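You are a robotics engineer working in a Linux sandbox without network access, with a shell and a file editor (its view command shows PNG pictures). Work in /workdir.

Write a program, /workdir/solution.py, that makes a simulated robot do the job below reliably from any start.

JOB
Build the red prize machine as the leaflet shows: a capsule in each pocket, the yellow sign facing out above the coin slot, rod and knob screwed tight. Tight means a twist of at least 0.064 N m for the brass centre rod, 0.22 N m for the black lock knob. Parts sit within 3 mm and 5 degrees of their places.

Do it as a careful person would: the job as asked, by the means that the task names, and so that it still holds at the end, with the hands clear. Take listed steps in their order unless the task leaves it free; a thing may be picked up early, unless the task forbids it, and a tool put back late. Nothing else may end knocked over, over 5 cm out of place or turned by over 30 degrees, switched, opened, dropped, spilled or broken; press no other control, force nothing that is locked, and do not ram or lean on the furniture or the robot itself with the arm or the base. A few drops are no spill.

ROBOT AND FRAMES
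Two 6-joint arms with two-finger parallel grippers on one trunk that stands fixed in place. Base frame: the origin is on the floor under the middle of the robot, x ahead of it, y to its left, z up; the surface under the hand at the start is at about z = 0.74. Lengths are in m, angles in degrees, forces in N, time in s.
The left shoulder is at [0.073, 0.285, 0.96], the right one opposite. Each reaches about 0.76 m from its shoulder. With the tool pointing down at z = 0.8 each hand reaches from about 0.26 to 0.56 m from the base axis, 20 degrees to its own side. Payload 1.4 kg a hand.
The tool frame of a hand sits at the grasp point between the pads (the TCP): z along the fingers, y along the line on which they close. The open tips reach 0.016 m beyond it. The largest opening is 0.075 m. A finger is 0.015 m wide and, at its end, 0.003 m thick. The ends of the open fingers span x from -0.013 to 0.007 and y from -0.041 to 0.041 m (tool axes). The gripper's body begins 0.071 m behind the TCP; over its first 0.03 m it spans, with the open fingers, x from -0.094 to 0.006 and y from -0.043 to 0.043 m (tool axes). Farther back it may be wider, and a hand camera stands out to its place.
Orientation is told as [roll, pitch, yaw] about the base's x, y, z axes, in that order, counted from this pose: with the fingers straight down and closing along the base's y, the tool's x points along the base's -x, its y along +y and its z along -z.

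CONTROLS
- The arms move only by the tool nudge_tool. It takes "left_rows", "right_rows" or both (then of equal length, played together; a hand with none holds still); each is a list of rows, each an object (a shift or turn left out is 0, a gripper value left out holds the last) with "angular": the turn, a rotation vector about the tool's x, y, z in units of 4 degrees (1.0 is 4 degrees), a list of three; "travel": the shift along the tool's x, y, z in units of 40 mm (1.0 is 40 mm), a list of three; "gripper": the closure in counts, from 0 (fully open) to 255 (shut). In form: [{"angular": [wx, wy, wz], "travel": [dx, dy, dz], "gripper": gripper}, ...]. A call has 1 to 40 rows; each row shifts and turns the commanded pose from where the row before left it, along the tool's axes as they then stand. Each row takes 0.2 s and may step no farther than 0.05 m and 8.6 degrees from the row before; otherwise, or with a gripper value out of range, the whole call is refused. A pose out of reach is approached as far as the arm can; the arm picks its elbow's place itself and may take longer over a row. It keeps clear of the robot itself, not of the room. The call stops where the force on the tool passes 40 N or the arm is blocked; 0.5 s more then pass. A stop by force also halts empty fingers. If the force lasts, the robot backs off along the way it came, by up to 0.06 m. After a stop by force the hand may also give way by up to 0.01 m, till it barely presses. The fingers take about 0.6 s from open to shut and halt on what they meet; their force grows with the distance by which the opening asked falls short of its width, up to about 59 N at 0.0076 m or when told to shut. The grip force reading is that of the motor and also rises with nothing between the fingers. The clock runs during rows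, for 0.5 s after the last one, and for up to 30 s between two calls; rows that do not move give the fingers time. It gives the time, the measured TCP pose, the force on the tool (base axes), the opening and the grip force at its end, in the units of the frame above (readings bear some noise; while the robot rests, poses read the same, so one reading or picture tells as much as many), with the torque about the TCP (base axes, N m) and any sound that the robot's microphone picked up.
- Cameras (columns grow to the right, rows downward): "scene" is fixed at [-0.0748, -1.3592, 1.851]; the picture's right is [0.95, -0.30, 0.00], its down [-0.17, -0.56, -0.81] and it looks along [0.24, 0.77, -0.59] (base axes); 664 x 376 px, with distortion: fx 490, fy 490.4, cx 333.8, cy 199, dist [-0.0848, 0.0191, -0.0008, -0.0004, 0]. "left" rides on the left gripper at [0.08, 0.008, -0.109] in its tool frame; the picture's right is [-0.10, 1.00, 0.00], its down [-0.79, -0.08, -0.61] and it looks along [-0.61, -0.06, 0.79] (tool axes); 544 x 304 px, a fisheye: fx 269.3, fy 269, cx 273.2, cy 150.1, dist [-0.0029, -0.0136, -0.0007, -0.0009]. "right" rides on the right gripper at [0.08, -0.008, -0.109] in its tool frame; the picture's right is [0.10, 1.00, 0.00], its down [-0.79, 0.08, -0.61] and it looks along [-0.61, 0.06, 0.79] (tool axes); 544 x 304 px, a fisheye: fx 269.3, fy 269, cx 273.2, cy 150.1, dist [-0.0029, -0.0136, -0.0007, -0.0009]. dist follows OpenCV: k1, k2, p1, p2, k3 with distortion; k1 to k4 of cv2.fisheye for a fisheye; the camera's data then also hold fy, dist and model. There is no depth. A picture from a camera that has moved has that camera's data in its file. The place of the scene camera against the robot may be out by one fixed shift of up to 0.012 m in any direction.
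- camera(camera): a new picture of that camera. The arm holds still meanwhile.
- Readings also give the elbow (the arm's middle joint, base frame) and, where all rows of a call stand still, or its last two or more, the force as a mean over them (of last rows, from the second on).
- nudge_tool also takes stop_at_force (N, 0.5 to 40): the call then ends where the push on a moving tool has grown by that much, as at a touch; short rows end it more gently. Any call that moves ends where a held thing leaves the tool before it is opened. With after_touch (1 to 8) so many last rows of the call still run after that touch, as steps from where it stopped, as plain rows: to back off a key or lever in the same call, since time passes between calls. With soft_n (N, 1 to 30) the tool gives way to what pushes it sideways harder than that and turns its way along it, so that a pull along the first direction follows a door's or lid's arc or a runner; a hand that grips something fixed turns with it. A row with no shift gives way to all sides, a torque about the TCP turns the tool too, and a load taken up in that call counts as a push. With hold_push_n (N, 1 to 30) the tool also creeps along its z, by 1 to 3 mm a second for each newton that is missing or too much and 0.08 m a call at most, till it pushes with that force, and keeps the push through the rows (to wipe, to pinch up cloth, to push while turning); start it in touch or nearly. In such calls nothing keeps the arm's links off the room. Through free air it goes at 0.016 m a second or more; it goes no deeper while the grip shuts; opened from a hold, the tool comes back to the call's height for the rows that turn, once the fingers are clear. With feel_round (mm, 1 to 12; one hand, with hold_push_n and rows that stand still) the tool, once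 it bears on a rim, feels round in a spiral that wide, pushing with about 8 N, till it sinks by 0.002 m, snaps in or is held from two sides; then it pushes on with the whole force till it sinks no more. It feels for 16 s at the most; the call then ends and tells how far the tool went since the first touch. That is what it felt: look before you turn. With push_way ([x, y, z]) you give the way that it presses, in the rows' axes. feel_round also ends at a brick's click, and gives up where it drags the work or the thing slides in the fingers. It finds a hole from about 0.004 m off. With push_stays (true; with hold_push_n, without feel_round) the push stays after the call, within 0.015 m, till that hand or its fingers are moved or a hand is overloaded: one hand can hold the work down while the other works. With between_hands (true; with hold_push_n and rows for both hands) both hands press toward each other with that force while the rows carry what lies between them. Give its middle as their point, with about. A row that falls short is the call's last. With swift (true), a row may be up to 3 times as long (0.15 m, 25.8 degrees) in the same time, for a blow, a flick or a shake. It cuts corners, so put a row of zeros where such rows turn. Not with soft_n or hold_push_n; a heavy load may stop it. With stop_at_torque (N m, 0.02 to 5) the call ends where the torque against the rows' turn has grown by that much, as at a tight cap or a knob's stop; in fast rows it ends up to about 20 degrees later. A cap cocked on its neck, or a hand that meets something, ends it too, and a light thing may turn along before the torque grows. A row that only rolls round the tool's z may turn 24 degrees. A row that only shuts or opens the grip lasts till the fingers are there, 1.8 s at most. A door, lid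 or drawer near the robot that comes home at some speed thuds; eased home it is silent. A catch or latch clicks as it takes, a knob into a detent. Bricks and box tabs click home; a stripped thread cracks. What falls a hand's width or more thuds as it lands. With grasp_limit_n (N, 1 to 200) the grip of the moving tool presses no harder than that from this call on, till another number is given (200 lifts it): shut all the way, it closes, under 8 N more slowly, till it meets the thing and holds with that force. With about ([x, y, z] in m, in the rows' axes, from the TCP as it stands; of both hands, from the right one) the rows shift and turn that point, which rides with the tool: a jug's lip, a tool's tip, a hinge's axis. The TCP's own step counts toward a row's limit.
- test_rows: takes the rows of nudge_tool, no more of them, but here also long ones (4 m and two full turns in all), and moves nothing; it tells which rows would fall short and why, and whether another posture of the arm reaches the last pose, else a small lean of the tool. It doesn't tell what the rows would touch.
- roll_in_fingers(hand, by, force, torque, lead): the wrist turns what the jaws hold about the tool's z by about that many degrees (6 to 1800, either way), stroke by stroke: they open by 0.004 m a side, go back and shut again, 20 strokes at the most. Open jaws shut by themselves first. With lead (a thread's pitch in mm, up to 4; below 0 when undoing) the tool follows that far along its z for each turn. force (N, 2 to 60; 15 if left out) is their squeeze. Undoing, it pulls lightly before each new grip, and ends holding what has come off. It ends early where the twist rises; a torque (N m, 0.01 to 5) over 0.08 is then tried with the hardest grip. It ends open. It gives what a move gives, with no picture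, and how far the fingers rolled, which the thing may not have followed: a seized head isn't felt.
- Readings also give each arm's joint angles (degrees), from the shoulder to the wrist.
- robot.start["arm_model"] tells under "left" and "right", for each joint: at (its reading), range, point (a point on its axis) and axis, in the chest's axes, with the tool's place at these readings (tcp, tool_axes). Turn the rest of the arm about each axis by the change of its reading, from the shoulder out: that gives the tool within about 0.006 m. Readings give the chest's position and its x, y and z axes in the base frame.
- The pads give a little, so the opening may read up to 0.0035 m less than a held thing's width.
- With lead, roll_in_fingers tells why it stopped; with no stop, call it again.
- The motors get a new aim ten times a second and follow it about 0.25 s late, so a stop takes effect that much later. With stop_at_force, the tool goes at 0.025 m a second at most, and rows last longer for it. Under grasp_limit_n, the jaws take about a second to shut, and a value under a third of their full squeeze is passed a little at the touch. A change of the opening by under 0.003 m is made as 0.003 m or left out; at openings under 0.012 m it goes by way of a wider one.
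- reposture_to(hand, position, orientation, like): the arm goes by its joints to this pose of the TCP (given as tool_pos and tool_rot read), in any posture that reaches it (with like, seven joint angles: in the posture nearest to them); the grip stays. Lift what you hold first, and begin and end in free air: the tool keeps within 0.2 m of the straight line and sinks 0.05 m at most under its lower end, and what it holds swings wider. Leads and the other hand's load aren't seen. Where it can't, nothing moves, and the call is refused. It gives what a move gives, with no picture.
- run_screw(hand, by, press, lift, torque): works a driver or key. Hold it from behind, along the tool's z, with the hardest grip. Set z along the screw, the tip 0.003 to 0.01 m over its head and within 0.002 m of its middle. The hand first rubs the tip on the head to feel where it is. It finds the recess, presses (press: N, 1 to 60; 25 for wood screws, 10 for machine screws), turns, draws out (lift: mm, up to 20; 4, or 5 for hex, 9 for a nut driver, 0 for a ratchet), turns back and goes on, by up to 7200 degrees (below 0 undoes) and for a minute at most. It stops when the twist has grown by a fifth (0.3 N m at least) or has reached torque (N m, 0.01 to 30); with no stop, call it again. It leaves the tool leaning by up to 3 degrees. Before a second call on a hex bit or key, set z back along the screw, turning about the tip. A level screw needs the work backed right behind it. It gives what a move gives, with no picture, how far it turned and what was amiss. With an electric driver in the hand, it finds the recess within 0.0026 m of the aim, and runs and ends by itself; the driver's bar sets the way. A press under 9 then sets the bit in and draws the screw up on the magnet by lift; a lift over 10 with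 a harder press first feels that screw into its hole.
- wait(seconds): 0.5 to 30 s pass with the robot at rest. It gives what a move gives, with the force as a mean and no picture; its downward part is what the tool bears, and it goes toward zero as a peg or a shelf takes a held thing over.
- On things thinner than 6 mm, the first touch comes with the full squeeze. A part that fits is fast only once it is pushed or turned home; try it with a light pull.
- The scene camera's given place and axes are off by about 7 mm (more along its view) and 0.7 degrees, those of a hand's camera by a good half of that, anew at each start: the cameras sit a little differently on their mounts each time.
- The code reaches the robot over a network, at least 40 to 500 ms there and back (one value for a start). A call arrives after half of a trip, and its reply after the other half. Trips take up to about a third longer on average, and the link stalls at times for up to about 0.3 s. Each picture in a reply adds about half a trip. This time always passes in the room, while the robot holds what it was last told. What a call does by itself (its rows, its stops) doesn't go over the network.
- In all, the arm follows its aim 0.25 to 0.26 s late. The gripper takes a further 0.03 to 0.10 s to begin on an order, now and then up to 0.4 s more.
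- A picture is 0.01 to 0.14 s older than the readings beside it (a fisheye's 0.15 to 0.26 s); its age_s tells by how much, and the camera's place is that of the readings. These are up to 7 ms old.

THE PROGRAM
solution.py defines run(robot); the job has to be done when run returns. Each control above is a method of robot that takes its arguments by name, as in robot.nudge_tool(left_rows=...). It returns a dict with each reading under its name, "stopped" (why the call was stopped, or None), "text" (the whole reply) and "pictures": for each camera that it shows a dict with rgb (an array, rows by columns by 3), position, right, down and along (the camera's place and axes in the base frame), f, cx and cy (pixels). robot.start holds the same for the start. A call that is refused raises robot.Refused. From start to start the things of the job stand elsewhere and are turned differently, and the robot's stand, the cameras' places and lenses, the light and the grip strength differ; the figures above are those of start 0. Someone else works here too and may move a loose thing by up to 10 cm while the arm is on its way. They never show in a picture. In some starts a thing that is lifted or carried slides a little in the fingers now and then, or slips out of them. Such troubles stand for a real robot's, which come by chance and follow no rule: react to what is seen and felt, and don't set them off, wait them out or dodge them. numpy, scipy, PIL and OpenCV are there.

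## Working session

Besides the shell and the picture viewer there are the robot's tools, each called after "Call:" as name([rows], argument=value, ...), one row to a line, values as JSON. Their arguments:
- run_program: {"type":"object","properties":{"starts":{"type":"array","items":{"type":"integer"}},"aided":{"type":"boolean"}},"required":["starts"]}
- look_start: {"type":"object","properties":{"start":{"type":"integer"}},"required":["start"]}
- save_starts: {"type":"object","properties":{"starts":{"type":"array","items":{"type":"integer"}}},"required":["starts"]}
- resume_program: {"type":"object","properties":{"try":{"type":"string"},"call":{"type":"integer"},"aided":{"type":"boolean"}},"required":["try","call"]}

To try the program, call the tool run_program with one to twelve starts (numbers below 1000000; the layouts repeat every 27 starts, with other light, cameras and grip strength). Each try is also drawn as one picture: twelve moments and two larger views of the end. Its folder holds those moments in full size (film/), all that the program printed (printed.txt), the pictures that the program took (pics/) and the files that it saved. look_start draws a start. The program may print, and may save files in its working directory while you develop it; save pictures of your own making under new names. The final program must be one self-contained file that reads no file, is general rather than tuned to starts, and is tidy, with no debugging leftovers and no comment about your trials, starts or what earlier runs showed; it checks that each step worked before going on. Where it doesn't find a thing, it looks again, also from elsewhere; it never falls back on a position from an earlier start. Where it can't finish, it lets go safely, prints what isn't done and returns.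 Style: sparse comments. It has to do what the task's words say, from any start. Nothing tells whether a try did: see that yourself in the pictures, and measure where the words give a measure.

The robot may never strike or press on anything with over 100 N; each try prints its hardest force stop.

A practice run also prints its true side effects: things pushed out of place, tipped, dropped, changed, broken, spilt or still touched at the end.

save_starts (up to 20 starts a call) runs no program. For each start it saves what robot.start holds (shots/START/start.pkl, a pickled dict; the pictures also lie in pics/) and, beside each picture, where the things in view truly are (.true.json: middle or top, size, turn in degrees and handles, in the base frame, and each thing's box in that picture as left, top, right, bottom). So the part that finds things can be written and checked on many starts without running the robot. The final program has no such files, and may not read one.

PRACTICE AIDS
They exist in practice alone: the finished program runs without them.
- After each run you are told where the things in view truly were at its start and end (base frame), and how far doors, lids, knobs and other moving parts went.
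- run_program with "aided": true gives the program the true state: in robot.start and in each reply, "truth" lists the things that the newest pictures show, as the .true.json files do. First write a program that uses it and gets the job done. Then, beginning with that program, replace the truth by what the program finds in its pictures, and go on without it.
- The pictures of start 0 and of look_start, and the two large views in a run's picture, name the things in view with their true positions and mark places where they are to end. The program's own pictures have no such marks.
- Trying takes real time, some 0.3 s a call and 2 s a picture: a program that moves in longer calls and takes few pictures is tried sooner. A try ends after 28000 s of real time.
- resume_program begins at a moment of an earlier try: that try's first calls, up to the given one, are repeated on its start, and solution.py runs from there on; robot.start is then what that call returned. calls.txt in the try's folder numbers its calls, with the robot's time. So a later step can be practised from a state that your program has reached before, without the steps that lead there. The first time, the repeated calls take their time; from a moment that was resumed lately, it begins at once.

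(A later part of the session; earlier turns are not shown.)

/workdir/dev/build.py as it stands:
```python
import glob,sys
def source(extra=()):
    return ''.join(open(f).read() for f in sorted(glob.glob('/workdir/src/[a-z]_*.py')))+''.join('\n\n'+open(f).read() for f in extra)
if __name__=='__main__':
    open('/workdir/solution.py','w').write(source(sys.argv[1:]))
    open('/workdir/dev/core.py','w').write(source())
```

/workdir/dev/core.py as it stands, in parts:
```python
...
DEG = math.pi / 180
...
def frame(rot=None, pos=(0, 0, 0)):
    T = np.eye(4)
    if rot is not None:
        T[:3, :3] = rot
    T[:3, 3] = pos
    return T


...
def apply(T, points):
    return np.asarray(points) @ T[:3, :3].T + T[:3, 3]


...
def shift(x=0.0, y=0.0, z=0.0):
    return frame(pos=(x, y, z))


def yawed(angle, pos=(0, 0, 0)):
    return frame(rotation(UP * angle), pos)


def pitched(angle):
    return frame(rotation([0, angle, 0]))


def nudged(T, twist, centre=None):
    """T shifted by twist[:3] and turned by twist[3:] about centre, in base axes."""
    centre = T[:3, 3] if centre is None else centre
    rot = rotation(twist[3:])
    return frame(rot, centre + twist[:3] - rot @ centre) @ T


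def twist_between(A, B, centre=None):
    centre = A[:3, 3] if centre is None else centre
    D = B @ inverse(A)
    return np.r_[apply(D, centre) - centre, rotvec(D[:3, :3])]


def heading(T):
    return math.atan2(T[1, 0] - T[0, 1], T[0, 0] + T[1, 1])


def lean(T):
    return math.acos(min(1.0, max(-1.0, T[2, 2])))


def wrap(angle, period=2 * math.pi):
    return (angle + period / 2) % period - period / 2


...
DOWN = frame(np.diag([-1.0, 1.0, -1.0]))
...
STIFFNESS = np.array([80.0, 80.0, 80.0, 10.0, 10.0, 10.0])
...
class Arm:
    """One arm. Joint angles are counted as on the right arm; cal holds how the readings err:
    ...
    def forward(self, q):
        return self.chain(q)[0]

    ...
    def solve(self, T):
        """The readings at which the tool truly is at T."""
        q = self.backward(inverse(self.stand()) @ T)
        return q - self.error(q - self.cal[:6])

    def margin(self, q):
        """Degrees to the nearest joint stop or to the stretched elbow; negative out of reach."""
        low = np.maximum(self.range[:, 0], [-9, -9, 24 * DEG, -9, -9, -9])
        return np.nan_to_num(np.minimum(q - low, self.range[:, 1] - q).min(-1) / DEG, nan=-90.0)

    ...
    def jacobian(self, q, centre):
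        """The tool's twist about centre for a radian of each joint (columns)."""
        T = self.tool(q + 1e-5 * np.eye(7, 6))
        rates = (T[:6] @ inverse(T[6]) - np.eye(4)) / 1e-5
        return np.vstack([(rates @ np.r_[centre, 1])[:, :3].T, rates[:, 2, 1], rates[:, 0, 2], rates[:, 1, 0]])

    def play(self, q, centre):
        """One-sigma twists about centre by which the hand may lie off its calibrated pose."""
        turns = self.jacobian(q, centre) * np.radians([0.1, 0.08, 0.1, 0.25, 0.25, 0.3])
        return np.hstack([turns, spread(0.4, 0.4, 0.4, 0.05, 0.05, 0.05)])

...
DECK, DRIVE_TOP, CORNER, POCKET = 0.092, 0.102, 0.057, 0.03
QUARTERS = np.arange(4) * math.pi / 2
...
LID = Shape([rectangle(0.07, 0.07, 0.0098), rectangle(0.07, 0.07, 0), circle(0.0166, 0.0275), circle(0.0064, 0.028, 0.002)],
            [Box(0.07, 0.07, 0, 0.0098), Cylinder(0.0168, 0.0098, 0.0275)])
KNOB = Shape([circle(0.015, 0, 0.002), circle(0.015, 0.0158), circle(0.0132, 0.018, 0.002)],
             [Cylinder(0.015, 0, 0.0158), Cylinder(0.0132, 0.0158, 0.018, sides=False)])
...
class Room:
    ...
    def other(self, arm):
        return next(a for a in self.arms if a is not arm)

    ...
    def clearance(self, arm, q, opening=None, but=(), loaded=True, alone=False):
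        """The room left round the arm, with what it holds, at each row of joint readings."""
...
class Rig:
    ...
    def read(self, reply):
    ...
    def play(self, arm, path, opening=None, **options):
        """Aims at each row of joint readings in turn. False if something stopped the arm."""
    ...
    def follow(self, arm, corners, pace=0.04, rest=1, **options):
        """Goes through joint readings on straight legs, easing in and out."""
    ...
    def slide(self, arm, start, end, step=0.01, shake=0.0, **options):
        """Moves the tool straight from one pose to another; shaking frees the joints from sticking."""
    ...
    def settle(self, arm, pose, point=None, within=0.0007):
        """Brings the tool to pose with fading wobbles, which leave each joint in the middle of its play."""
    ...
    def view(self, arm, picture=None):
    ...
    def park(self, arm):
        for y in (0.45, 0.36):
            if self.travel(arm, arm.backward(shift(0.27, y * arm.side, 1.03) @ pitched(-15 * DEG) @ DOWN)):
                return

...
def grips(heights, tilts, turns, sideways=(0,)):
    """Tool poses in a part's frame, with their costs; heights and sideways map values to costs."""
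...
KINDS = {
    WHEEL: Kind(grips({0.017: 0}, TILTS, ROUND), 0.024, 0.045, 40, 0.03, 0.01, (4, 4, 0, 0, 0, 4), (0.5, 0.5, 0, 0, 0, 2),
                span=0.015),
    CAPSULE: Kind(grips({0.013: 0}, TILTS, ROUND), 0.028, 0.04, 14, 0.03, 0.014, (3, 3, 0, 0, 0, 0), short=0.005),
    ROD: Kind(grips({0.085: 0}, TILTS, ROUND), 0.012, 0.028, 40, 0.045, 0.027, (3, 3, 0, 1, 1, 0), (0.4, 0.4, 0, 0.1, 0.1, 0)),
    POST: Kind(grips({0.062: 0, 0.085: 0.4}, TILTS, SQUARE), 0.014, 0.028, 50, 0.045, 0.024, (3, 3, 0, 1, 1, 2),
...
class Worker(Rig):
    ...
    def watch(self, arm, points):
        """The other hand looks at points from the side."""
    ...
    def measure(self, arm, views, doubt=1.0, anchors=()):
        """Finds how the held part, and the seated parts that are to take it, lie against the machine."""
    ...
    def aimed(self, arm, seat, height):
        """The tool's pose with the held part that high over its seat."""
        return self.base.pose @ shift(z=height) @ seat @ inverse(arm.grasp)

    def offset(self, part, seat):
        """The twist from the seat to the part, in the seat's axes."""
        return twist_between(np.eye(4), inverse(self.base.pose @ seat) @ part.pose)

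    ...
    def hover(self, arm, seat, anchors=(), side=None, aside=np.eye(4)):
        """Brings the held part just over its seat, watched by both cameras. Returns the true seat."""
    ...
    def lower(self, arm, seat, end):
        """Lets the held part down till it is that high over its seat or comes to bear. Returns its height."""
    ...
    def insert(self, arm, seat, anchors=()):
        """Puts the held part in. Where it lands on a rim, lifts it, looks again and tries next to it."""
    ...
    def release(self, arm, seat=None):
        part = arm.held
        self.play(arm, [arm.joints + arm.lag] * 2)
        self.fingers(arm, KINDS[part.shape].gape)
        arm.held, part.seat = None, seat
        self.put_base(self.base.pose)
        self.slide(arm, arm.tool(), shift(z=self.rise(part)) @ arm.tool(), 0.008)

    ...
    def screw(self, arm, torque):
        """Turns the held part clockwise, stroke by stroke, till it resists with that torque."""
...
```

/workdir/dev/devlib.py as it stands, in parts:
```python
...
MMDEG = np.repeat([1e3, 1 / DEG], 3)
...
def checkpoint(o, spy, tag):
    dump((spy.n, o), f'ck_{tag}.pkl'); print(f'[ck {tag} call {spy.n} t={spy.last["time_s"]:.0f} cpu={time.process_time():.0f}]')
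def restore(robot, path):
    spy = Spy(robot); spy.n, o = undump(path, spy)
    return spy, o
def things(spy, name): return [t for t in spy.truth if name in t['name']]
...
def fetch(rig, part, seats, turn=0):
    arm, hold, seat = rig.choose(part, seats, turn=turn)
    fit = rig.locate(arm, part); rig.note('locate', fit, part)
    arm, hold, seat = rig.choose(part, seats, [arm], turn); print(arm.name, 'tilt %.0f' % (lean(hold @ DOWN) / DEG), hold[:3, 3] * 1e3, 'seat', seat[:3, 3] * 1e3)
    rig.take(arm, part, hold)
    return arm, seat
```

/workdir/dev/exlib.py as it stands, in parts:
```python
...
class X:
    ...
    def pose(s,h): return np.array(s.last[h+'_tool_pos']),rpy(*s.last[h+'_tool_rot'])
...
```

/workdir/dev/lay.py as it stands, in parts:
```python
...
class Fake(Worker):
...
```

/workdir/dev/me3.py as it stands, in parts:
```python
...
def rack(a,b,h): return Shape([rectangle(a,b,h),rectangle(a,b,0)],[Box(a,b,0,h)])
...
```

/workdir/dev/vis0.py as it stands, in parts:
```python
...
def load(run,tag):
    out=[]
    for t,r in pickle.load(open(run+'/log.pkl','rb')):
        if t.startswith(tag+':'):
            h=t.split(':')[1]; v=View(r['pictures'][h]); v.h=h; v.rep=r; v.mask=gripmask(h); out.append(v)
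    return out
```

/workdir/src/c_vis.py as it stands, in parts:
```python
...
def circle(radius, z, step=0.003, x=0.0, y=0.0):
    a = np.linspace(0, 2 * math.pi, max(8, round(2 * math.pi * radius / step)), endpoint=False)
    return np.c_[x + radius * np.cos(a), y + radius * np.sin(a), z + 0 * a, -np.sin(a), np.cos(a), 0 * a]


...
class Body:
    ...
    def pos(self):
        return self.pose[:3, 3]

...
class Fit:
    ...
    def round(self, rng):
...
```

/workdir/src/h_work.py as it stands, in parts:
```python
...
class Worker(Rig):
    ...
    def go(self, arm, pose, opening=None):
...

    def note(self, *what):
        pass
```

```bash
cd /workdir && export OPENBLAS_NUM_THREADS=1 && ls runs/*/play.pkl && python3 - <<'E'
import sys,glob,pickle; sys.path.insert(0,'dev')
from core import *
np.set_printoptions(suppress=True,precision=2,linewidth=200)
X=[];Y=[]
for f in sorted(glob.glob('runs/*/play.pkl')):
    for n,h,aim,lag,q,F,M,o in pickle.load(open(f,'rb')):
        if np.linalg.norm(F)>4 and np.abs(aim-q).max()<0.2:
            a=Arm(h); a.cal=np.zeros(20); J=a.jacobian(q,a.forward(q)[:3,3])
            tau=-J.T@np.r_[F,M]; X.append(tau);Y.append(aim-q)
            print(f[5:8],n,F,np.array(M),tau,(aim-q)/DEG)
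E
cat dev/x4.py
```

```text
runs/011_start0/play.pkl
runs/012_start0/play.pkl
runs/013_start0/play.pkl
runs/014_start0/play.pkl
runs/015_start0/play.pkl
runs/016_start0/play.pkl
runs/017_start0/play.pkl
runs/018_start0/play.pkl
runs/019_start0/play.pkl
012 172 [1.2 0.  4.7] [ 0.06 -0.01  0.  ] [-0.45  2.17  1.49  0.29  0.11 -0.05] [-0.32  0.86  0.08 -0.08 -0.39 -0.2 ]
013 205 [ 1.6 -0.4  4.9] [-0.13  0.25  0.02] [ 0.49  1.55  1.32  0.07 -0.12  0.01] [ 0.13  0.61  0.1  -0.79 -0.    0.05]
014 211 [-0.3 -1.4 -4.6] [ 0.13 -0.11  0.03] [ 0.32 -1.57 -1.45 -0.27 -0.07  0.04] [ 0.2   0.14 -1.05  0.61  0.28  0.16]
018 220 [-1.8 -3.6  0.6] [ 0.19 -0.14  0.05] [ 0.63  0.39 -0.53 -0.69 -0.21  0.11] [ 0.    0.36 -1.04  0.63 -0.32  0.  ]
018 352 [ 0.5 -0.4  4.2] [0.02 0.06 0.02] [ 0.27  1.87  1.15  0.1  -0.04  0.03] [-0.21  0.35  1.03 -1.53 -0.    0.24]
018 353 [1.7 2.1 5.9] [-0.1   0.23  0.07] [-0.38  2.61  2.08  0.53  0.2   0.05] [-0.31  1.06  0.98 -1.76  0.03  0.28]
018 354 [ 1.4 -0.2  8.3] [-0.11  0.25  0.07] [ 0.4   3.55  2.29  0.18 -0.07  0.07] [-0.26  1.58  1.15 -2.24  0.05  0.3 ]
018 355 [-1.1 -0.8  6.7] [-0.07  0.21  0.07] [-0.08  2.71  1.27 -0.37  0.11 -0.01] [-0.22  2.06  1.36 -2.7   0.03  0.21]
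018 356 [-0.8 -1.8 11. ] [-0.16  0.22  0.07] [ 0.38  4.56  2.3  -0.4  -0.11  0.03] [-0.23  2.39  1.94 -3.52  0.08  0.18]
019 386 [0.8 0.4 6.4] [-0.04  0.09 -0.01] [ 0.15  2.49  1.65  0.03 -0.08  0.02] [-0.26  0.86  1.63 -2.61  0.06  0.12]
019 431 [ 0.5 -0.2  4.6] [-0.1   0.03  0.  ] [ 0.16  1.64  1.1  -0.05 -0.11  0.02] [-0.41  0.47  2.49 -3.13 -0.21  0.14]
019 462 [-0.9  0.6  4.8] [ 0.01  0.08 -0.01] [-0.32  1.35  1.1  -0.01  0.24 -0.08] [-0.24  0.54  2.08 -3.01 -0.1   0.17]
019 463 [-1.1 -1.3  7.7] [-0.02  0.08  0.03] [ 0.04  2.08  1.35 -0.31  0.02 -0.01] [-0.36  0.9   2.62 -3.91 -0.1   0.15]
def run(robot):
    spy, rig = restore(robot, '/workdir/runs/009_start0/ck_wheelhover.pkl')
    arm = rig.left; other = rig.right; part = arm.held; kind = KINDS[WHEEL]
    rig.park(other)
    T0 = arm.tool(); T = shift(z=0.1) @ T0; rig.slide(arm, T0, T)
    q = arm.joints.copy(); q[4] += 0; best = None
    for a in (50, -50):
        T2 = nudged(T, np.r_[0, 0, 0.03, -a * DEG, 0, 0])
        if (T2[:3, 2] @ [0, -1, 0]) > 0.5: best = T2
    rig.go(arm, best)
    rig.room.exposed = lambda *a: 1
    n = -part.pose[:3, 2]
    for k in range(2):
        v = rig.look(other, part.pos[None] + 0.0, (0.2, 0.3), (-20, 40), liking=lambda q, c: 5 * unit(c[:, :3, 3] - part.pos) @ n)
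        if v: cv2.imwrite(f'u{k}.png', v.rgb[:, :, ::-1]); print(v.project(part.pos)); break
    rig.park(other); rig.go(arm, T)
    # stiffness
    rng = np.random.default_rng(0); A = []; B = []
    for k in range(24):
        rig.play(arm, [arm.solve(T) + rng.normal(0, 1.2 * DEG, 6)])
        w = -np.r_[arm.force, spy.last['left_moment']]
        A.append(arm.aim - arm.joints); B.append(arm.jacobian(arm.joints, arm.tool()[:3, 3]).T @ w)
    A = np.array(A); B = np.array(B)
    for j in range(6): print(j, np.polyfit(A[:, j], B[:, j], 1), np.corrcoef(A[:, j], B[:, j])[0, 1], A[:, j].std() / DEG, B[:, j].std())
    seat = min([yawed(a, (0, 0, DECK)) for a in QUARTERS], key=lambda s: -arm.margin(arm.solve(rig.base.pose @ s @ inverse(arm.grasp))))
    hover = shift(z=kind.entry + 0.004) @ rig.base.pose @ seat
    rig.go(arm, hover @ inverse(arm.grasp)); rig.settle(arm, hover @ inverse(arm.grasp), hover[:3, 3])
    v = rig.watch(arm, apply(hover, circle(0.045, 0.015, 0.03)[:, :3]))
    fit = rig.measure(arm, [rig.view(arm), v]); hover = shift(z=kind.entry + 0.004) @ rig.base.pose @ seat
    print('hover', fit.support(part), fit.support(rig.base), twist_between(hover, part.pose) * MMDEG, things(spy, 'wheel'))
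    rig.settle(arm, hover @ inverse(arm.grasp), hover[:3, 3])
    T = hover
    for k in range(6):
        T1 = shift(z=-0.004) @ T; rig.slide(arm, T @ inverse(arm.grasp), T1 @ inverse(arm.grasp), 0.001, shake=0.8); T = T1
        print('down', twist_between(rig.base.pose @ seat, part.pose) * MMDEG, (arm.aim - arm.lag - arm.joints) / DEG, arm.force, spy.last[arm.name + '_moment'])
    fit = rig.measure(arm, [rig.view(arm), rig.view(other)]); paint(fit, 'w5.png'); print(twist_between(rig.base.pose @ seat, part.pose) * MMDEG, things(spy, 'wheel'))
    rig.play(arm, [arm.joints + arm.lag])
    arm.held = None; rig.fingers(arm, kind.gape); rig.slide(arm, arm.tool(), shift(z=0.05) @ arm.tool())
    rig.view(arm); print(things(spy, 'wheel')); part.seat = seat; rig.put_base(rig.base.pose)
    checkpoint(rig, spy, 'wheel')
```

```bash
cd /workdir && python3 - <<'E'
p='src/h_work.py'; s=open(p).read()
s=s.replace('''    def note(self, *what):''','''    def tug(self, arm, goal, load, press):
        """Strains the arm so that the tool draws its burden towards goal. Returns the load that is left."""
        tool, flat = arm.tool(), [0, 1, 5]
        rates = arm.jacobian(arm.joints, tool[:3, 3])
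        stiffness = np.linalg.inv(rates[flat] / STIFFNESS @ rates[flat].T)
        load = np.clip(load + 0.8 * stiffness @ twist_between(tool, goal)[flat], [-16, -16, -1.2], [16, 16, 1.2])
        self.follow(arm, [arm.aim, arm.joints + (load @ rates[flat] - press * rates[2]) / STIFFNESS], 0.012, 0)
        return load - stiffness @ twist_between(tool, arm.tool())[flat]

    def note(self, *what):''')
open(p,'w').write(s)
E
cat > dev/x11.py <<'E'
@guarded
def run(robot):
    spy, rig = restore(robot, '/workdir/runs/019_start0/ck_posts.pkl')
    arm = rig.right; rack = rig.P['grack'][0]
    def tell(tag, load):
        rig.view(arm); t = things(spy, 'sign'); t = t and t[0]
        print(tag, t and (np.array(t['centre']) * 1e3, t['yaw'], t['tilt']), 'tool', twist_between(T0, arm.tool()) * MMDEG, 'load', load, 'F', arm.force)
    best = None
    for turn in (90, -90):
        for tilt in (30, -30):
            hold = shift(0, -0.0655, 0.022) @ yawed(turn * DEG) @ pitched(-tilt * DEG) @ DOWN @ shift(z=-0.0185)
            q = arm.solve(rack.pose @ hold); print(turn, tilt, arm.margin(q), rig.room.clearance(arm, np.nan_to_num(q), 0.05, [rack]), (rack.pose @ hold)[:3, 2])
            if (rack.pose @ hold)[0, 2] > 0 and arm.margin(q) > 3: best = hold
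    T0 = rack.pose @ best
    up = rack.pose @ shift(0, -0.02, 0.03) @ best
    rig.go(arm, up, 0.05); rig.settle(arm, up); tell('up', 0)
    rig.slide(arm, up, shift(z=0.004) @ T0); rig.settle(arm, shift(z=0.004) @ T0); tell('near', 0)
    rig.slide(arm, shift(z=0.004) @ T0, shift(z=-0.006) @ T0); tell('touch', 0)
    rig.T0 = T0; checkpoint(rig, spy, 'touch')
    load = np.zeros(3); T1 = arm.tool()
    for k in range(2): load = rig.tug(arm, T1, load, 12); tell('press', load)
    for k in range(1, 9):
        load = rig.tug(arm, shift(-0.01 * min(k, 5)) @ T1, load, 12); tell('pull', load)
    for k in range(1, 9):
        load = rig.tug(arm, nudged(shift(-0.05) @ T1, np.r_[0, 0, 0, 0, 0, -6 * DEG * k]), load, 12); tell('turn', load)
    rig.follow(arm, [arm.aim, arm.joints], 0.012); rig.slide(arm, arm.tool(), shift(-0.02, 0, 0.03) @ arm.tool()); tell('end', 0)
E
python3 dev/build.py dev/devlib.py dev/x11.py
```

```text
(no output)
```

Call:
resume_program(try="019_start0", call=466, aided=true)

```text
start 0: the program ran to its end; ended at 1339 s after 52 calls; force stops 0; side effects: none; picture: runs/020_start0/film.png
truly, at the start (base frame, m): prize machine base middle [0.36, -0.057, 0.791], turned -20.0 degrees; pocket wheel middle [0.53, 0.053, 0.758], turned -73.0 degrees; yellow capsule middle [0.265, 0.257, 0.76], turned -61.0 degrees; yellow capsule middle [0.288, 0.216, 0.76], turned -61.0 degrees; yellow capsule middle [0.311, 0.175, 0.76], turned -61.0 degrees; yellow capsule middle [0.334, 0.134, 0.76], turned -61.0 degrees; corner post middle [0.311, -0.196, 0.807], turned -90.0 degrees; corner post middle [0.311, -0.232, 0.807], turned -90.0 degrees; corner post middle [0.311, -0.268, 0.807], turned -90.0 degrees; corner post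 middle [0.311, -0.304, 0.807], turned -90.0 degrees; sign pane middle [0.523, -0.191, 0.795], turned -118.0 degrees; plain pane middle [0.554, -0.207, 0.795], turned -118.0 degrees; plain pane middle [0.586, -0.224, 0.795], turned -118.0 degrees; plain pane middle [0.618, -0.241, 0.795], turned -118.0 degrees; prize machine lid middle [0.503, 0.358, 0.754], turned -21.0 degrees; brass centre rod middle [0.311, -0.34, 0.811], turned -90.0 degrees
truly, at the end (base frame, m): prize machine base middle [0.361, -0.056, 0.791], turned -19.0 degrees; pocket wheel middle [0.364, -0.046, 0.85], turned -110.0 degrees; yellow capsule middle [0.355, -0.074, 0.848], turned -50.0 degrees; yellow capsule middle [0.374, -0.018, 0.848], turned -65.0 degrees; yellow capsule middle [0.392, -0.056, 0.848], turned -155.0 degrees; yellow capsule middle [0.337, -0.037, 0.848], turned -65.0 degrees; corner post middle [0.292, -0.081, 0.87], turned -19.0 degrees; corner post middle [0.399, -0.119, 0.87], turned 161.0 degrees; corner post middle [0.329, 0.027, 0.87], turned 70.0 degrees; corner post middle [0.437, -0.011, 0.87], turned 71.0 degrees; sign pane middle [0.526, -0.191, 0.795], turned -118.0 degrees; plain pane middle [0.557, -0.208, 0.795], turned -118.0 degrees; plain pane middle [0.588, -0.225, 0.795], turned -118.0 degrees; plain pane middle [0.62, -0.242, 0.795], turned -118.0 degrees; prize machine lid middle [0.503, 0.358, 0.754], turned -21.0 degrees; brass centre rod middle [0.364, -0.046, 0.901], turned 72.0 degrees
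 (array([ 525., -191.,  795.]), -118.0, 6) tool [-14.63   3.33  -4.02   0.72   4.42   0.4 ] load [ 2.67 -1.5   0.14] F [ 0.4  0.2 10.3]
pull (array([ 526., -191.,  795.]), -118.0, 6) tool [-14.73   2.93  -4.16   0.58   4.51   0.3 ] load [ 2.55 -1.71  0.14] F [-3.7 -1.  10.5]
pull (array([ 526., -191.,  795.]), -118.0, 6) tool [-15.73   3.24  -4.61   0.66   4.82   0.16] load [ 1.45 -1.76  0.1 ] F [ 0.9 -0.8 10. ]
pull (array([ 526., -191.,  795.]), -118.0, 6) tool [-27.93   3.62  -9.9    0.37   7.63   0.39] load [ 0.9  -1.96  0.04] F [-3.3  0.9  9.8]
pull (array([ 526., -191.,  795.]), -118.0, 6) tool [-35.01   1.81 -11.92   0.04   9.09   0.22] load [-0.15 -1.73 -0.02] F [ 0.5  1.  10. ]
pull (array([ 526., -191.,  795.]), -118.0, 6) tool [-36.47   3.56 -11.94   0.16   9.58  -0.46] load [-2.14 -1.74  0.  ] F [-0.5  0.3 10.5]
pull (array([ 526., -191.,  795.]), -118.0, 6) tool [-42.32   4.7  -12.19  -0.21  10.83  -0.47] load [-3.34 -2.07  0.05] F [ 1.1  1.7 11.4]
pull (array([ 526., -191.,  795.]), -118.0, 6) tool [-64.33  -1.36 -18.53  -2.41  16.    -0.13] load [-1.92 -1.86  0.09] F [ 1.5 -0.1  9.7]
pull (array([ 526., -191.,  795.]), -118.0, 6) tool [-63.    -1.16 -18.32  -2.53  16.4   -0.13] load [-1.23 -1.74  0.14] F [-0.3  0.5  9.2]
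turn (array([ 526., -191.,  795.]), -118.0, 6) tool [-64.18  -0.52 -18.75  -1.74  16.15  -3.82] load [-0.43 -1.67  0.02] F [-0.9  0.   8.2]
turn (array([ 526., -191.,  795.]), -118.0, 6) tool [-64.3   -0.41 -18.9   -0.35  15.44  -9.4 ] load [ 0.37 -1.61 -0.08] F [-0.6  0.2  9.4]
turn (array([ 526., -191.,  795.]), -118.0, 6) tool [-64.83  -0.35 -19.1    0.18  15.6  -11.  ] load [ 0.76 -1.12 -0.9 ] F [-4.2 -4.3 11.8]
turn (array([ 526., -191.,  795.]), -118.0, 6) tool [-64.61   0.16 -18.94   0.64  15.71 -11.33] load [ 0.62 -0.27 -1.13] F [-4.3 -5.  10.8]
turn (array([ 526., -191.,  795.]), -118.0, 6) tool [-65.53   2.07 -19.22   1.04  15.96 -11.4 ] load [ 0.16  0.67 -1.16] F [-3.1 -5.2 12.1]
turn (array([ 526., -191.,  795.]), -118.0, 6) tool [-66.03   2.87 -19.4    1.29  16.16 -11.42] load [-0.74  1.95 -1.18] F [-3.  -5.8  9.5]
turn (array([ 526., -191.,  795.]), -118.0, 6) tool [-66.54   3.38 -19.11   1.43  16.34 -11.6 ] load [-2.06  3.55 -1.16] F [ 0.6 -7.6 10.4]
turn (array([ 526., -191.,  795.]), -118.0, 6) tool [-68.25   3.59 -19.19   1.3   16.81 -11.74] load [-3.64  5.47 -1.17] F [ -1.  -11.8  11. ]
end (array([ 526., -191.,  795.]), -118.0, 6) tool [-80.16  -3.08  11.17  -0.23  15.6  -12.18] load 0 F [ 0.8 -0.4 -0.7]
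```

```bash
cd /workdir && head -12 runs/020_start0/printed.txt | cut -c1-200; ls runs/020_start0/pics | head -20; cat dev/mont.py
```

```text
90 30 63.843323160404005 [-0.02] [ 0.45 -0.23 -0.87]
90 -30 -90.0 [0.06] [-0.45  0.23 -0.87]
-90 30 -90.0 [0.06] [-0.45  0.23 -0.87]
-90 -30 -6.379795266688608 [-0.05] [ 0.45 -0.23 -0.87]
up (array([ 523., -191.,  795.]), -118.0, 3) tool [-18.34   8.87  30.26  -0.32   0.17   0.15] load 0 F [-0.2  0.3  0.5]
near (array([ 524., -191.,  795.]), -118.0, 6) tool [-5.98  0.87  2.87 -0.01  1.38  0.11] load 0 F [-2.4  2.5  2.9]
touch (array([ 524., -191.,  795.]), -118.0, 6) tool [-6.08  1.05  1.73  0.36  1.5   0.17] load 0 F [-1.8  2.1  7.6]
[ck touch call 479 t=1314 cpu=1]
press (array([ 524., -191.,  795.]), -118.0, 6) tool [-16.98   4.53  -4.59   0.93   4.42   0.5 ] load [ 1.71 -1.    0.1 ] F [-0.2 -1.2  9.7]
press (array([ 525., -191.,  795.]), -118.0, 6) tool [-14.63   3.33  -4.02   0.72   4.42   0.4 ] load [ 2.67 -1.5   0.14] F [ 0.4  0.2 10.3]
pull (array([ 526., -191.,  795.]), -118.0, 6) tool [-14.73   2.93  -4.16   0.58   4.51   0.3 ] load [ 2.55 -1.71  0.14] F [-3.7 -1.  10.5]
pull (array([ 526., -191.,  795.]), -118.0, 6) tool [-15.73   3.24  -4.61   0.66   4.82   0.16] load [ 1.45 -1.76  0.1 ] F [ 0.9 -0.8 10. ]
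535_right.json
535_right.png
541_right.json
541_right.png
543_right.json
543_right.png
545_right.json
545_right.png
547_right.json
547_right.png
549_right.json
549_right.png
551_right.json
551_right.png
553_right.json
553_right.png
555_right.json
555_right.png
557_right.json
557_right.png
import sys,cv2,numpy as np
def mont(files,out,cols=2,scale=1.8,crop=None):
    ims=[]
    for f in files:
        im=cv2.imread(f) if isinstance(f,str) else f
        if crop: im=im[crop[1]:crop[3],crop[0]:crop[2]]
        im=cv2.resize(im,None,fx=scale,fy=scale,interpolation=cv2.INTER_CUBIC)
        if isinstance(f,str): cv2.putText(im,f.split('/')[-1][:-4],(3,14),0,.5,(0,255,255),1)
        ims.append(im)
    H=max(i.shape[0] for i in ims);W=max(i.shape[1] for i in ims)
    ims=[cv2.copyMakeBorder(i,0,H-i.shape[0],0,W-i.shape[1],0) for i in ims]
    while len(ims)%cols: ims.append(np.zeros_like(ims[0]))
    cv2.imwrite(out,np.vstack([np.hstack(ims[i:i+cols]) for i in range(0,len(ims),cols)]))
if __name__=='__main__':
    mont(sys.argv[4:],sys.argv[1],int(sys.argv[2]),float(sys.argv[3]))
```

```bash
cd /workdir && export OPENBLAS_NUM_THREADS=1 && cat > dev/f2.py <<'E'
exec(open('/workdir/dev/lay.py').read().split("if __name__")[0])
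a=Arm('right')
H,_=grips({0.07:0},range(0,76,5),(0,180),(0,))
for z,tag in ((0,'rack low'),(0.035,'rack drawn'),(0.195,'entry')):
    out=[]
    for al in (90,80,70,60,50,45,30,0):
        best=(0,0)
        for r in np.arange(.3,.8,.005):
            m=a.margin(a.solve(yawed(al*DEG,(0.06+r,-0.3,0.745+z))@H))
            if m.max()>3: best=(r,lean(H[m.argmax()]@DOWN)/DEG)
        out.append('%d:%.2f/%.0f'%(al,*best))
    print(tag,*out)
H,C=grips({0.07:0,0.05:0},range(0,71,10),(0,180),(0,0.02,0.04))
for n in range(27):
    r=Fake(n); p=r.P['sign'][0]; res=None
    for psi in range(0,50,5):
        for arm in r.arms[::-1]:
            for sg in (1,-1):
                HH=np.array([frame(pos=h[:3,3])@yawed(sg*psi*DEG)@frame(h[:3,:3]) for h in H])
                q=arm.solve(p.pose@HH); m=np.minimum(arm.margin(q),arm.margin(arm.solve(shift(z=.03)@p.pose@HH)))
                ok=np.flatnonzero(m>3)
                if len(ok):
                    c=r.room.clearance(arm,q[ok],0.025,[p],alone=True)
                    if c.max()>0.002 and res is None: i=ok[c.argmax()]; res=(arm.name,sg*psi,round(lean(HH[i]@DOWN)/DEG),(HH[i][:3,3]*1e3).round())
    d=p.pos[:2]-[.06,-.3]
    if res is None or res[1]: print(n,'r %.2f alpha %.0f'%(np.linalg.norm(d),wrap(heading(p.pose)-math.atan2(d[1],d[0]),math.pi)/DEG),res)
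E
python3 dev/f2.py
```

```text
rack low 90:0.52/5 80:0.53/45 70:0.59/75 60:0.65/75 50:0.68/75 45:0.70/75 30:0.73/75 0:0.75/75
rack drawn 90:0.51/5 80:0.53/50 70:0.59/75 60:0.65/75 50:0.68/75 45:0.70/75 30:0.73/75 0:0.75/75
entry 90:0.00/0 80:0.00/0 70:0.53/75 60:0.61/75 50:0.65/75 45:0.66/75 30:0.70/75 0:0.73/75
2 r 0.55 alpha -73 ('right', 5, 40, array([20.,  0., 87.]))
5 r 0.57 alpha -76 ('right', 5, 60, array([40.,  0., 84.]))
8 r 0.60 alpha -72 ('right', 10, 60, array([ 0.,  0., 84.]))
11 r 0.54 alpha 85 ('right', -5, 50, array([-40.,   0.,  86.]))
12 r 0.60 alpha -86 ('right', 20, 70, array([40.,  0., 82.]))
13 r 0.59 alpha -70 ('right', 5, 60, array([40.,  0., 84.]))
15 r 0.53 alpha 87 ('right', -5, 40, array([-40.,   0.,  67.]))
17 r 0.54 alpha 84 ('right', -10, 40, array([-40.,   0.,  87.]))
```

```bash
cd /workdir && cat > dev/x12.py <<'E'
@guarded
def run(robot):
    spy, rig = restore(robot, '/workdir/runs/019_start0/ck_posts.pkl')
    for part, a in zip(rig.P['plain'], (math.pi, math.pi / 2, -math.pi / 2)):
        seat = yawed(a) @ shift(0, -CORNER, DECK)
        posts = sorted(rig.P['post'], key=lambda b: np.linalg.norm(b.seat[:2, 3] - seat[:2, 3]))[:2]
        arm, seat = fetch(rig, part, [seat, seat @ yawed(math.pi)])
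        rig.busy = arm; rig.seat = seat; checkpoint(rig, spy, f'pane{a:.0f}')
        rig.release(arm, rig.insert(arm, seat, posts))
    checkpoint(rig, spy, 'panes')
E
python3 dev/build.py dev/devlib.py dev/x12.py
```

```text
(no output)
```

Call:
resume_program(try="019_start0", call=466, aided=true)

```text
start 0: the program ran to its end; ended at 1698 s after 178 calls; force stops 0; side effects: none; picture: runs/021_start0/film.png
truly, at the start (base frame, m): prize machine base middle [0.36, -0.057, 0.791], turned -20.0 degrees; pocket wheel middle [0.53, 0.053, 0.758], turned -73.0 degrees; yellow capsule middle [0.265, 0.257, 0.76], turned -61.0 degrees; yellow capsule middle [0.288, 0.216, 0.76], turned -61.0 degrees; yellow capsule middle [0.311, 0.175, 0.76], turned -61.0 degrees; yellow capsule middle [0.334, 0.134, 0.76], turned -61.0 degrees; corner post middle [0.311, -0.196, 0.807], turned -90.0 degrees; corner post middle [0.311, -0.232, 0.807], turned -90.0 degrees; corner post middle [0.311, -0.268, 0.807], turned -90.0 degrees; corner post middle [0.311, -0.304, 0.807], turned -90.0 degrees; sign pane middle [0.523, -0.191, 0.795], turned -118.0 degrees; plain pane middle [0.554, -0.207, 0.795], turned -118.0 degrees; plain pane middle [0.586, -0.224, 0.795], turned -118.0 degrees; plain pane middle [0.618, -0.241, 0.795], turned -118.0 degrees; prize machine lid middle [0.503, 0.358, 0.754], turned -21.0 degrees; brass centre rod middle [0.311, -0.34, 0.811], turned -90.0 degrees
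truly, at the end (base frame, m): prize machine base middle [0.36, -0.057, 0.791], turned -20.0 degrees; pocket wheel middle [0.364, -0.046, 0.85], turned -110.0 degrees; yellow capsule middle [0.355, -0.074, 0.848], turned -50.0 degrees; yellow capsule middle [0.373, -0.018, 0.848], turned -65.0 degrees; yellow capsule middle [0.392, -0.057, 0.848], turned -155.0 degrees; yellow capsule middle [0.337, -0.037, 0.848], turned -65.0 degrees; corner post middle [0.291, -0.081, 0.87], turned -20.0 degrees; corner post middle [0.398, -0.119, 0.87], turned 160.0 degrees; corner post middle [0.33, 0.027, 0.87], turned 70.0 degrees; corner post middle [0.437, -0.012, 0.87], turned 70.0 degrees; sign pane middle [0.522, -0.19, 0.795], turned -118.0 degrees; plain pane middle [0.383, 0.007, 0.882], turned 160.0 degrees; plain pane middle [0.417, -0.065, 0.882], turned -110.0 degrees; plain pane middle [0.31, -0.027, 0.882], turned -110.0 degrees; prize machine lid middle [0.503, 0.358, 0.754], turned -21.0 degrees; brass centre rod middle [0.364, -0.046, 0.901], turned 71.0 degrees
0 low 33.6 0.7 -0.2 35.7 -0.1 0.0 -0.1
#531 low 17.6 0.4 0.6 20.3 -0.3 0.0 -0.1
#532 low 1.6 1.0 -0.2 7.0 -0.6 0.1 0.0
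#533 low -3.0 1.1 -0.5 2.1 -0.6 0.1 0.0
#534 low -7.0 1.1 -1.0 -0.4 -0.7 0.2 0.1
#539 locate plain 0.93/83 err -1.8 2.2 0.0 tilt 3
right tilt 30 [ 0.    0.   87.36] seat [57. -0. 92.]
#545 take plain 0.73/69 err 0.6 2.0 -0.1 tilt 3
[ck pane2 call 552 t=1503 cpu=4]
#557 hover plain 0.66/33 0.79/59 -1.3 5.1 108.1 0.8 1.0 0.0 err -0.2 -0.3 0.9 tilt 1
#563 hover plain 0.69/36 0.73/54 -1.1 -0.8 104.9 -0.2 0.3 0.4 err -1.3 0.2 1.1 tilt 1
#566 hover plain 0.67/34 0.81/60 0.4 0.1 103.3 -0.0 -0.4 -0.3 err -0.7 0.4 0.7 tilt 1
#567 low 94.3 -0.0 -0.6 94.3 0.0 -0.1 0.0
#568 low 85.3 1.3 -1.4 83.7 -0.3 -0.3 -0.3
#569 low 67.7 0.9 -1.9 66.3 -0.1 -0.1 -0.1
#570 low 50.3 1.6 -1.9 48.4 -0.2 -0.2 -0.2
#571 low 32.4 0.4 -2.8 30.9 0.0 -0.0 0.0
#572 low 14.9 1.4 -1.7 15.3 0.1 0.1 -0.1
#573 low -1.1 0.5 -1.8 1.9 0.1 0.1 -0.1
#574 low -5.1 -0.4 -1.6 -1.3 0.1 0.2 -0.0
#579 locate plain 0.91/109 err -1.0 2.6 0.0 tilt 3
right tilt 50 [ 0.    0.   85.65] seat [-57.  -0.  92.]
#583 take plain 0.79/83 err -1.3 2.4 0.0 tilt 3
[ck pane-2 call 587 t=1579 cpu=6]
#592 hover plain 0.62/16 0.65/48 4.2 -0.4 110.9 0.0 1.4 -0.4 err -0.5 0.3 1.1 tilt 0
#598 hover plain 0.72/21 0.71/56 1.6 -1.7 103.1 -0.4 -1.6 -0.3 err -0.7 1.1 1.9 tilt 2
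#601 hover plain 0.71/19 0.76/61 0.5 0.7 103.8 0.0 -0.0 -0.2 err -1.4 0.7 2.2 tilt 0
#607 hover plain 0.76/21 0.75/59 -0.6 -0.1 104.3 0.0 0.1 0.3 err -1.0 0.6 1.7 tilt 0
#608 low 95.3 -0.2 -0.0 96.0 0.1 0.0 0.2
#609 low 86.3 -2.6 2.3 96.1 0.5 0.8 0.0
#613 hover plain 0.78/21 0.75/60 -0.5 0.5 103.5 0.1 0.2 0.0 err -1.5 0.7 2.5 tilt 0
#617 hover plain 0.75/20 0.74/59 0.2 -0.3 103.1 -0.3 -0.1 0.0 err -1.1 1.2 2.9 tilt 0
#618 low 94.1 0.9 -0.7 94.4 -0.1 -0.1 0.3
#619 low 85.1 -1.6 1.3 93.9 0.5 1.1 0.2
#620 low 76.1 -2.9 0.4 92.4 0.7 2.2 0.3
#624 hover plain 0.80/22 0.78/62 -1.3 1.4 106.1 0.3 1.0 -0.0 err -0.5 -0.0 2.9 tilt 1
#629 hover plain 0.72/19 0.74/59 0.6 -0.9 103.1 -0.1 -0.2 0.1 err -0.9 1.1 2.9 tilt 0
#633 hover plain 0.76/20 0.82/64 -0.4 -0.1 103.9 0.0 0.3 0.1 err -1.7 0.5 3.1 tilt 1
#634 low 94.9 0.3 -0.1 95.6 0.1 0.2 -0.0
#635 low 85.9 0.0 0.5 88.2 0.0 0.3 -0.1
#636 low 69.9 1.3 -0.2 68.5 0.0 -0.0 -0.1
#637 low 52.5 1.4 -0.3 52.8 -0.0 0.0 -0.1
#638 low 36.5 1.7 -0.2 37.3 -0.1 -0.1 -0.1
#639 low 20.5 0.3 -0.4 23.5 0.1 0.3 -0.0
#640 low 4.5 1.7 -0.7 5.7 -0.1 -0.1 -0.1
#641 low -3.0 1.7 -0.1 -1.1 0.1 0.3 0.1
[ck panes call 644 t=1698 cpu=9]
```

```bash
cd /workdir && cat > dev/x13.py <<'E'
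@guarded
def run(robot):
    spy, rig = restore(robot, '/workdir/runs/021_start0/ck_panes.pkl')
    part = rig.P['lid'][0]
    arm, seat = fetch(rig, part, [yawed(a, (0, 0, DECK + 0.1)) for a in QUARTERS])
    kind = KINDS[LID]
    rig.go(arm, rig.aimed(arm, seat, kind.entry + 0.01))
    side = rig.watch(arm, apply(rig.base.pose @ seat, circle(0.05, 0.02, 0.02)[:, :3]))
    true = rig.hover(arm, seat, rig.P['rod'], side)
    rig.busy = arm; rig.seat = true; checkpoint(rig, spy, 'lidhover')
    h = rig.lower(arm, true, -0.01); print(h, arm.force)
    rig.note('in', rig.measure(arm, [rig.view(arm), rig.view(rig.room.other(arm))], 0.4), part, rig.offset(part, seat))
    rig.release(arm, shift(z=rig.offset(part, seat)[2]) @ seat)
    rig.view(rig.right); print(things(spy, 'lid'))
    checkpoint(rig, spy, 'lid')
    part = rig.P['knob'][0]
    arm, seat = fetch(rig, part, [yawed(a, (0, 0, DECK + 0.131)) for a in np.arange(12) * math.pi / 6], 1.5)
    rig.go(arm, rig.aimed(arm, seat, 0.015))
    side = rig.watch(arm, apply(rig.base.pose @ seat, circle(0.01, 0.01, 0.02)[:, :3]))
    true = rig.hover(arm, seat, rig.P['rod'], side)
    rig.busy = arm; rig.seat = true; checkpoint(rig, spy, 'knobhover')
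    h = rig.lower(arm, true, -0.002); print(h, arm.force)
    rig.note('in', rig.measure(arm, [rig.view(arm), rig.view(rig.room.other(arm))], 0.4), part, rig.offset(part, seat))
    checkpoint(rig, spy, 'knobin')
E
python3 dev/build.py dev/devlib.py dev/x13.py
```

```text
(no output)
```

Call:
resume_program(try="021_start0", call=644, aided=true)

```text
start 0: the program ran to its end; ended at 1864 s after 70 calls; force stops 0; side effects: pm knob is still touched; picture: runs/022_start0/film.png
truly, at the start (base frame, m): prize machine base middle [0.36, -0.057, 0.791], turned -20.0 degrees; pocket wheel middle [0.53, 0.053, 0.758], turned -73.0 degrees; yellow capsule middle [0.265, 0.257, 0.76], turned -61.0 degrees; yellow capsule middle [0.288, 0.216, 0.76], turned -61.0 degrees; yellow capsule middle [0.311, 0.175, 0.76], turned -61.0 degrees; yellow capsule middle [0.334, 0.134, 0.76], turned -61.0 degrees; corner post middle [0.311, -0.196, 0.807], turned -90.0 degrees; corner post middle [0.311, -0.232, 0.807], turned -90.0 degrees; corner post middle [0.311, -0.268, 0.807], turned -90.0 degrees; corner post middle [0.311, -0.304, 0.807], turned -90.0 degrees; sign pane middle [0.523, -0.191, 0.795], turned -118.0 degrees; plain pane middle [0.554, -0.207, 0.795], turned -118.0 degrees; plain pane middle [0.586, -0.224, 0.795], turned -118.0 degrees; plain pane middle [0.618, -0.241, 0.795], turned -118.0 degrees; prize machine lid middle [0.503, 0.358, 0.754], turned -21.0 degrees; brass centre rod middle [0.311, -0.34, 0.811], turned -90.0 degrees
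truly, at the end (base frame, m): prize machine base middle [0.36, -0.057, 0.791], turned -20.0 degrees; pocket wheel middle [0.364, -0.046, 0.85], turned -110.0 degrees; yellow capsule middle [0.355, -0.074, 0.848], turned -50.0 degrees; yellow capsule middle [0.373, -0.018, 0.848], turned -65.0 degrees; yellow capsule middle [0.392, -0.057, 0.848], turned -155.0 degrees; yellow capsule middle [0.337, -0.037, 0.848], turned -65.0 degrees; corner post middle [0.291, -0.081, 0.87], turned -20.0 degrees; corner post middle [0.398, -0.119, 0.87], turned 160.0 degrees; corner post middle [0.437, -0.012, 0.87], turned 70.0 degrees; sign pane middle [0.522, -0.19, 0.795], turned -118.0 degrees; plain pane middle [0.383, 0.007, 0.882], turned 160.0 degrees; plain pane middle [0.31, -0.027, 0.882], turned -110.0 degrees; prize machine lid middle [0.363, -0.047, 0.94], turned -110.0 degrees; black lock knob middle [0.364, -0.046, 0.971], turned 31.0 degrees; post holder middle [0.31, -0.268, 0.758], turned -90.0 degrees; capsule tray middle [0.3, 0.195, 0.744], turned -61.0 degrees
#646 locate lid 0.91/161 err -3.2 -2.9 0.2 tilt 0
left tilt 30 [ 0.    0.   29.86] seat [  0.   0. 192.]
#651 take lid 0.92/182 err -4.0 -2.4 0.2 tilt 0
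#663 hover lid 0.94/182 0.94/114 -9.0 -6.6 34.2 -1.8 1.2 -0.1 err -1.0 -0.0 -0.9 tilt 2
#669 hover lid 0.93/173 0.93/108 -0.2 -0.1 38.4 0.3 -0.0 -0.3 err -0.8 0.2 -0.1 tilt 0
[ck lidhover call 669 t=1767 cpu=2]
#670 low 29.4 -0.0 -0.2 29.3 0.0 0.1 -0.0
#671 low 20.3 -0.1 -0.7 18.7 -0.2 0.2 0.1
#672 low 2.7 -0.7 0.2 1.3 -0.2 0.2 0.1
#673 low -13.0 0.6 1.0 -5.2 0.7 -0.4 0.1
#674 low -17.0 1.0 1.7 -5.1 1.1 -0.5 0.2
-0.005141873477603975 [-0.2  0.5  3.3]
#676 in lid 0.92/168 0.94/136 0.5 0.6 -5.2 -0.3 0.0 0.3 err -0.3 0.2 -0.5 tilt 0
[{'name': 'prize machine lid', 'centre': [0.363, -0.047, 0.94], 'size': [0.14, 0.14, 0.028], 'yaw': -110.0, 'tilt': 0, 'foot_top_z': [0.926, 0.954]}]
[ck lid call 680 t=1781 cpu=3]
#682 locate knob 0.89/94 err -0.2 2.2 0.0 tilt 0
right tilt 20 [ 0.    0.   20.43] seat [  0.   0. 223.]
#688 take knob 0.90/92 err -0.7 1.8 0.0 tilt 0
#699 hover knob 0.90/52 0.69/27 -2.6 5.5 18.6 0.8 0.3 -0.3 err -0.4 0.1 -0.6 tilt 1
#705 hover knob 0.87/51 0.71/28 0.1 -0.8 8.2 0.1 0.0 -0.1 err -1.1 0.3 -1.2 tilt 1
#708 hover knob 0.88/51 0.73/28 -0.2 -0.4 8.7 -0.3 -0.0 -0.1 err -1.1 -0.1 -0.7 tilt 1
[ck knobhover call 708 t=1857 cpu=4]
#709 low -0.3 0.1 -0.8 3.8 -0.5 0.2 -0.0
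#710 low -5.0 -0.4 -0.9 -0.4 -0.5 0.4 -0.1
#711 low -9.0 -0.3 -1.1 -0.7 -1.0 0.5 -0.1
#712 low -13.0 -0.8 -0.9 -0.7 -1.2 0.6 -0.2
-0.0006924931757774644 [0.8 0.1 5.2]
#714 in knob 0.86/51 0.75/31 -0.7 -0.7 -0.6 -0.0 0.5 -0.2 err -0.6 0.1 -0.4 tilt 0
[ck knobin call 714 t=1864 cpu=4]
```

```bash
cd /workdir && cat > dev/x14.py <<'E'
@guarded
def run(robot):
    spy, rig = restore(robot, '/workdir/runs/022_start0/ck_knobin.pkl')
    arm = rig.busy
    def note(tag, a, b, off):
        rig.view(arm); t = things(spy, 'knob'); print(tag, '%.0f' % (off[0] * 1e3), t and (t[0]['yaw'], t[0]['foot_top_z']), arm.opening, 'z %.1f' % (arm.tool()[2, 3] * 1e3), spy.last[arm.name + '_moment'][2])
    rig.note = note
    KINDS[KNOB].force = 25
    rig.park(rig.room.other(arm))
    rig.screw(arm, 0.3)
    rig.release(arm, shift(z=DECK + 0.122))
E
python3 dev/build.py dev/devlib.py dev/x14.py
```

```text
(no output)
```

Call:
resume_program(try="022_start0", call=714, aided=true)

```text
start 0: the program ran to its end; ended at 2155 s after 104 calls; force stops 0; side effects: none; picture: runs/023_start0/film.png
truly, at the start (base frame, m): prize machine base middle [0.36, -0.057, 0.791], turned -20.0 degrees; pocket wheel middle [0.53, 0.053, 0.758], turned -73.0 degrees; yellow capsule middle [0.265, 0.257, 0.76], turned -61.0 degrees; yellow capsule middle [0.288, 0.216, 0.76], turned -61.0 degrees; yellow capsule middle [0.311, 0.175, 0.76], turned -61.0 degrees; yellow capsule middle [0.334, 0.134, 0.76], turned -61.0 degrees; corner post middle [0.311, -0.196, 0.807], turned -90.0 degrees; corner post middle [0.311, -0.232, 0.807], turned -90.0 degrees; corner post middle [0.311, -0.268, 0.807], turned -90.0 degrees; corner post middle [0.311, -0.304, 0.807],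 turned -90.0 degrees; sign pane middle [0.523, -0.191, 0.795], turned -118.0 degrees; plain pane middle [0.554, -0.207, 0.795], turned -118.0 degrees; plain pane middle [0.586, -0.224, 0.795], turned -118.0 degrees; plain pane middle [0.618, -0.241, 0.795], turned -118.0 degrees; prize machine lid middle [0.503, 0.358, 0.754], turned -21.0 degrees; brass centre rod middle [0.311, -0.34, 0.811], turned -90.0 degrees
truly, at the end (base frame, m): prize machine base middle [0.36, -0.057, 0.791], turned -20.0 degrees; pocket wheel middle [0.364, -0.046, 0.85], turned -110.0 degrees; yellow capsule middle [0.355, -0.074, 0.848], turned -50.0 degrees; yellow capsule middle [0.373, -0.018, 0.848], turned -65.0 degrees; yellow capsule middle [0.392, -0.057, 0.848], turned -155.0 degrees; yellow capsule middle [0.337, -0.037, 0.848], turned -65.0 degrees; corner post middle [0.291, -0.081, 0.87], turned -20.0 degrees; corner post middle [0.398, -0.119, 0.87], turned 160.0 degrees; corner post middle [0.437, -0.012, 0.87], turned 70.0 degrees; sign pane middle [0.522, -0.19, 0.795], turned -118.0 degrees; plain pane middle [0.383, 0.007, 0.882], turned 160.0 degrees; prize machine lid middle [0.363, -0.047, 0.94], turned -110.0 degrees; black lock knob middle [0.364, -0.046, 0.963], turned -6.0 degrees; post holder middle [0.31, -0.268, 0.758], turned -90.0 degrees; capsule tray middle [0.3, 0.195, 0.744], turned -61.0 degrees; pane holder middle [0.568, -0.215, 0.751], turned -118.0 degrees
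stroke 45.0 -105.0
stroke 254 (136.0, [0.96, 0.98]) 0.0288 z 982.0 0.06
stroke 403 (-14.0, [0.96, 0.979]) 0.029 z 982.2 0.03
stroke 553 (-163.0, [0.959, 0.978]) 0.0288 z 981.6 0.06
stroke 703 (46.0, [0.959, 0.978]) 0.0288 z 980.9 0.08
stroke 852 (-103.0, [0.958, 0.977]) 0.029 z 978.7 0.07
stroke 1002 (107.0, [0.958, 0.977]) 0.0288 z 979.5 0.06
stroke 1152 (-43.0, [0.957, 0.976]) 0.0288 z 977.0 0.06
stroke 1302 (167.0, [0.957, 0.976]) 0.029 z 975.3 0.06
stroke 1451 (17.0, [0.956, 0.975]) 0.0288 z 975.9 0.03
stroke 1601 (-133.0, [0.956, 0.975]) 0.0288 z 975.8 0.07
stroke 1750 (77.0, [0.955, 0.974]) 0.029 z 975.2 0.08
stroke 1900 (-72.0, [0.955, 0.974]) 0.029 z 974.1 0.04
stroke 2049 (137.0, [0.954, 0.973]) 0.0288 z 974.3 0.06
stroke 2198 (7.0, [0.954, 0.973]) 0.029 z 973.0 0.13
  #807 nudge_tool stopped in row 4 (right hand): the torque grew by the amount asked
stroke 2214 (-4.0, [0.954, 0.973]) 0.0286 z 973.0 0.02
  #814 nudge_tool stopped in row 4 (right hand): the torque grew by the amount asked
stroke 2231 (-6.0, [0.954, 0.973]) 0.0288 z 973.3 -0.05
```

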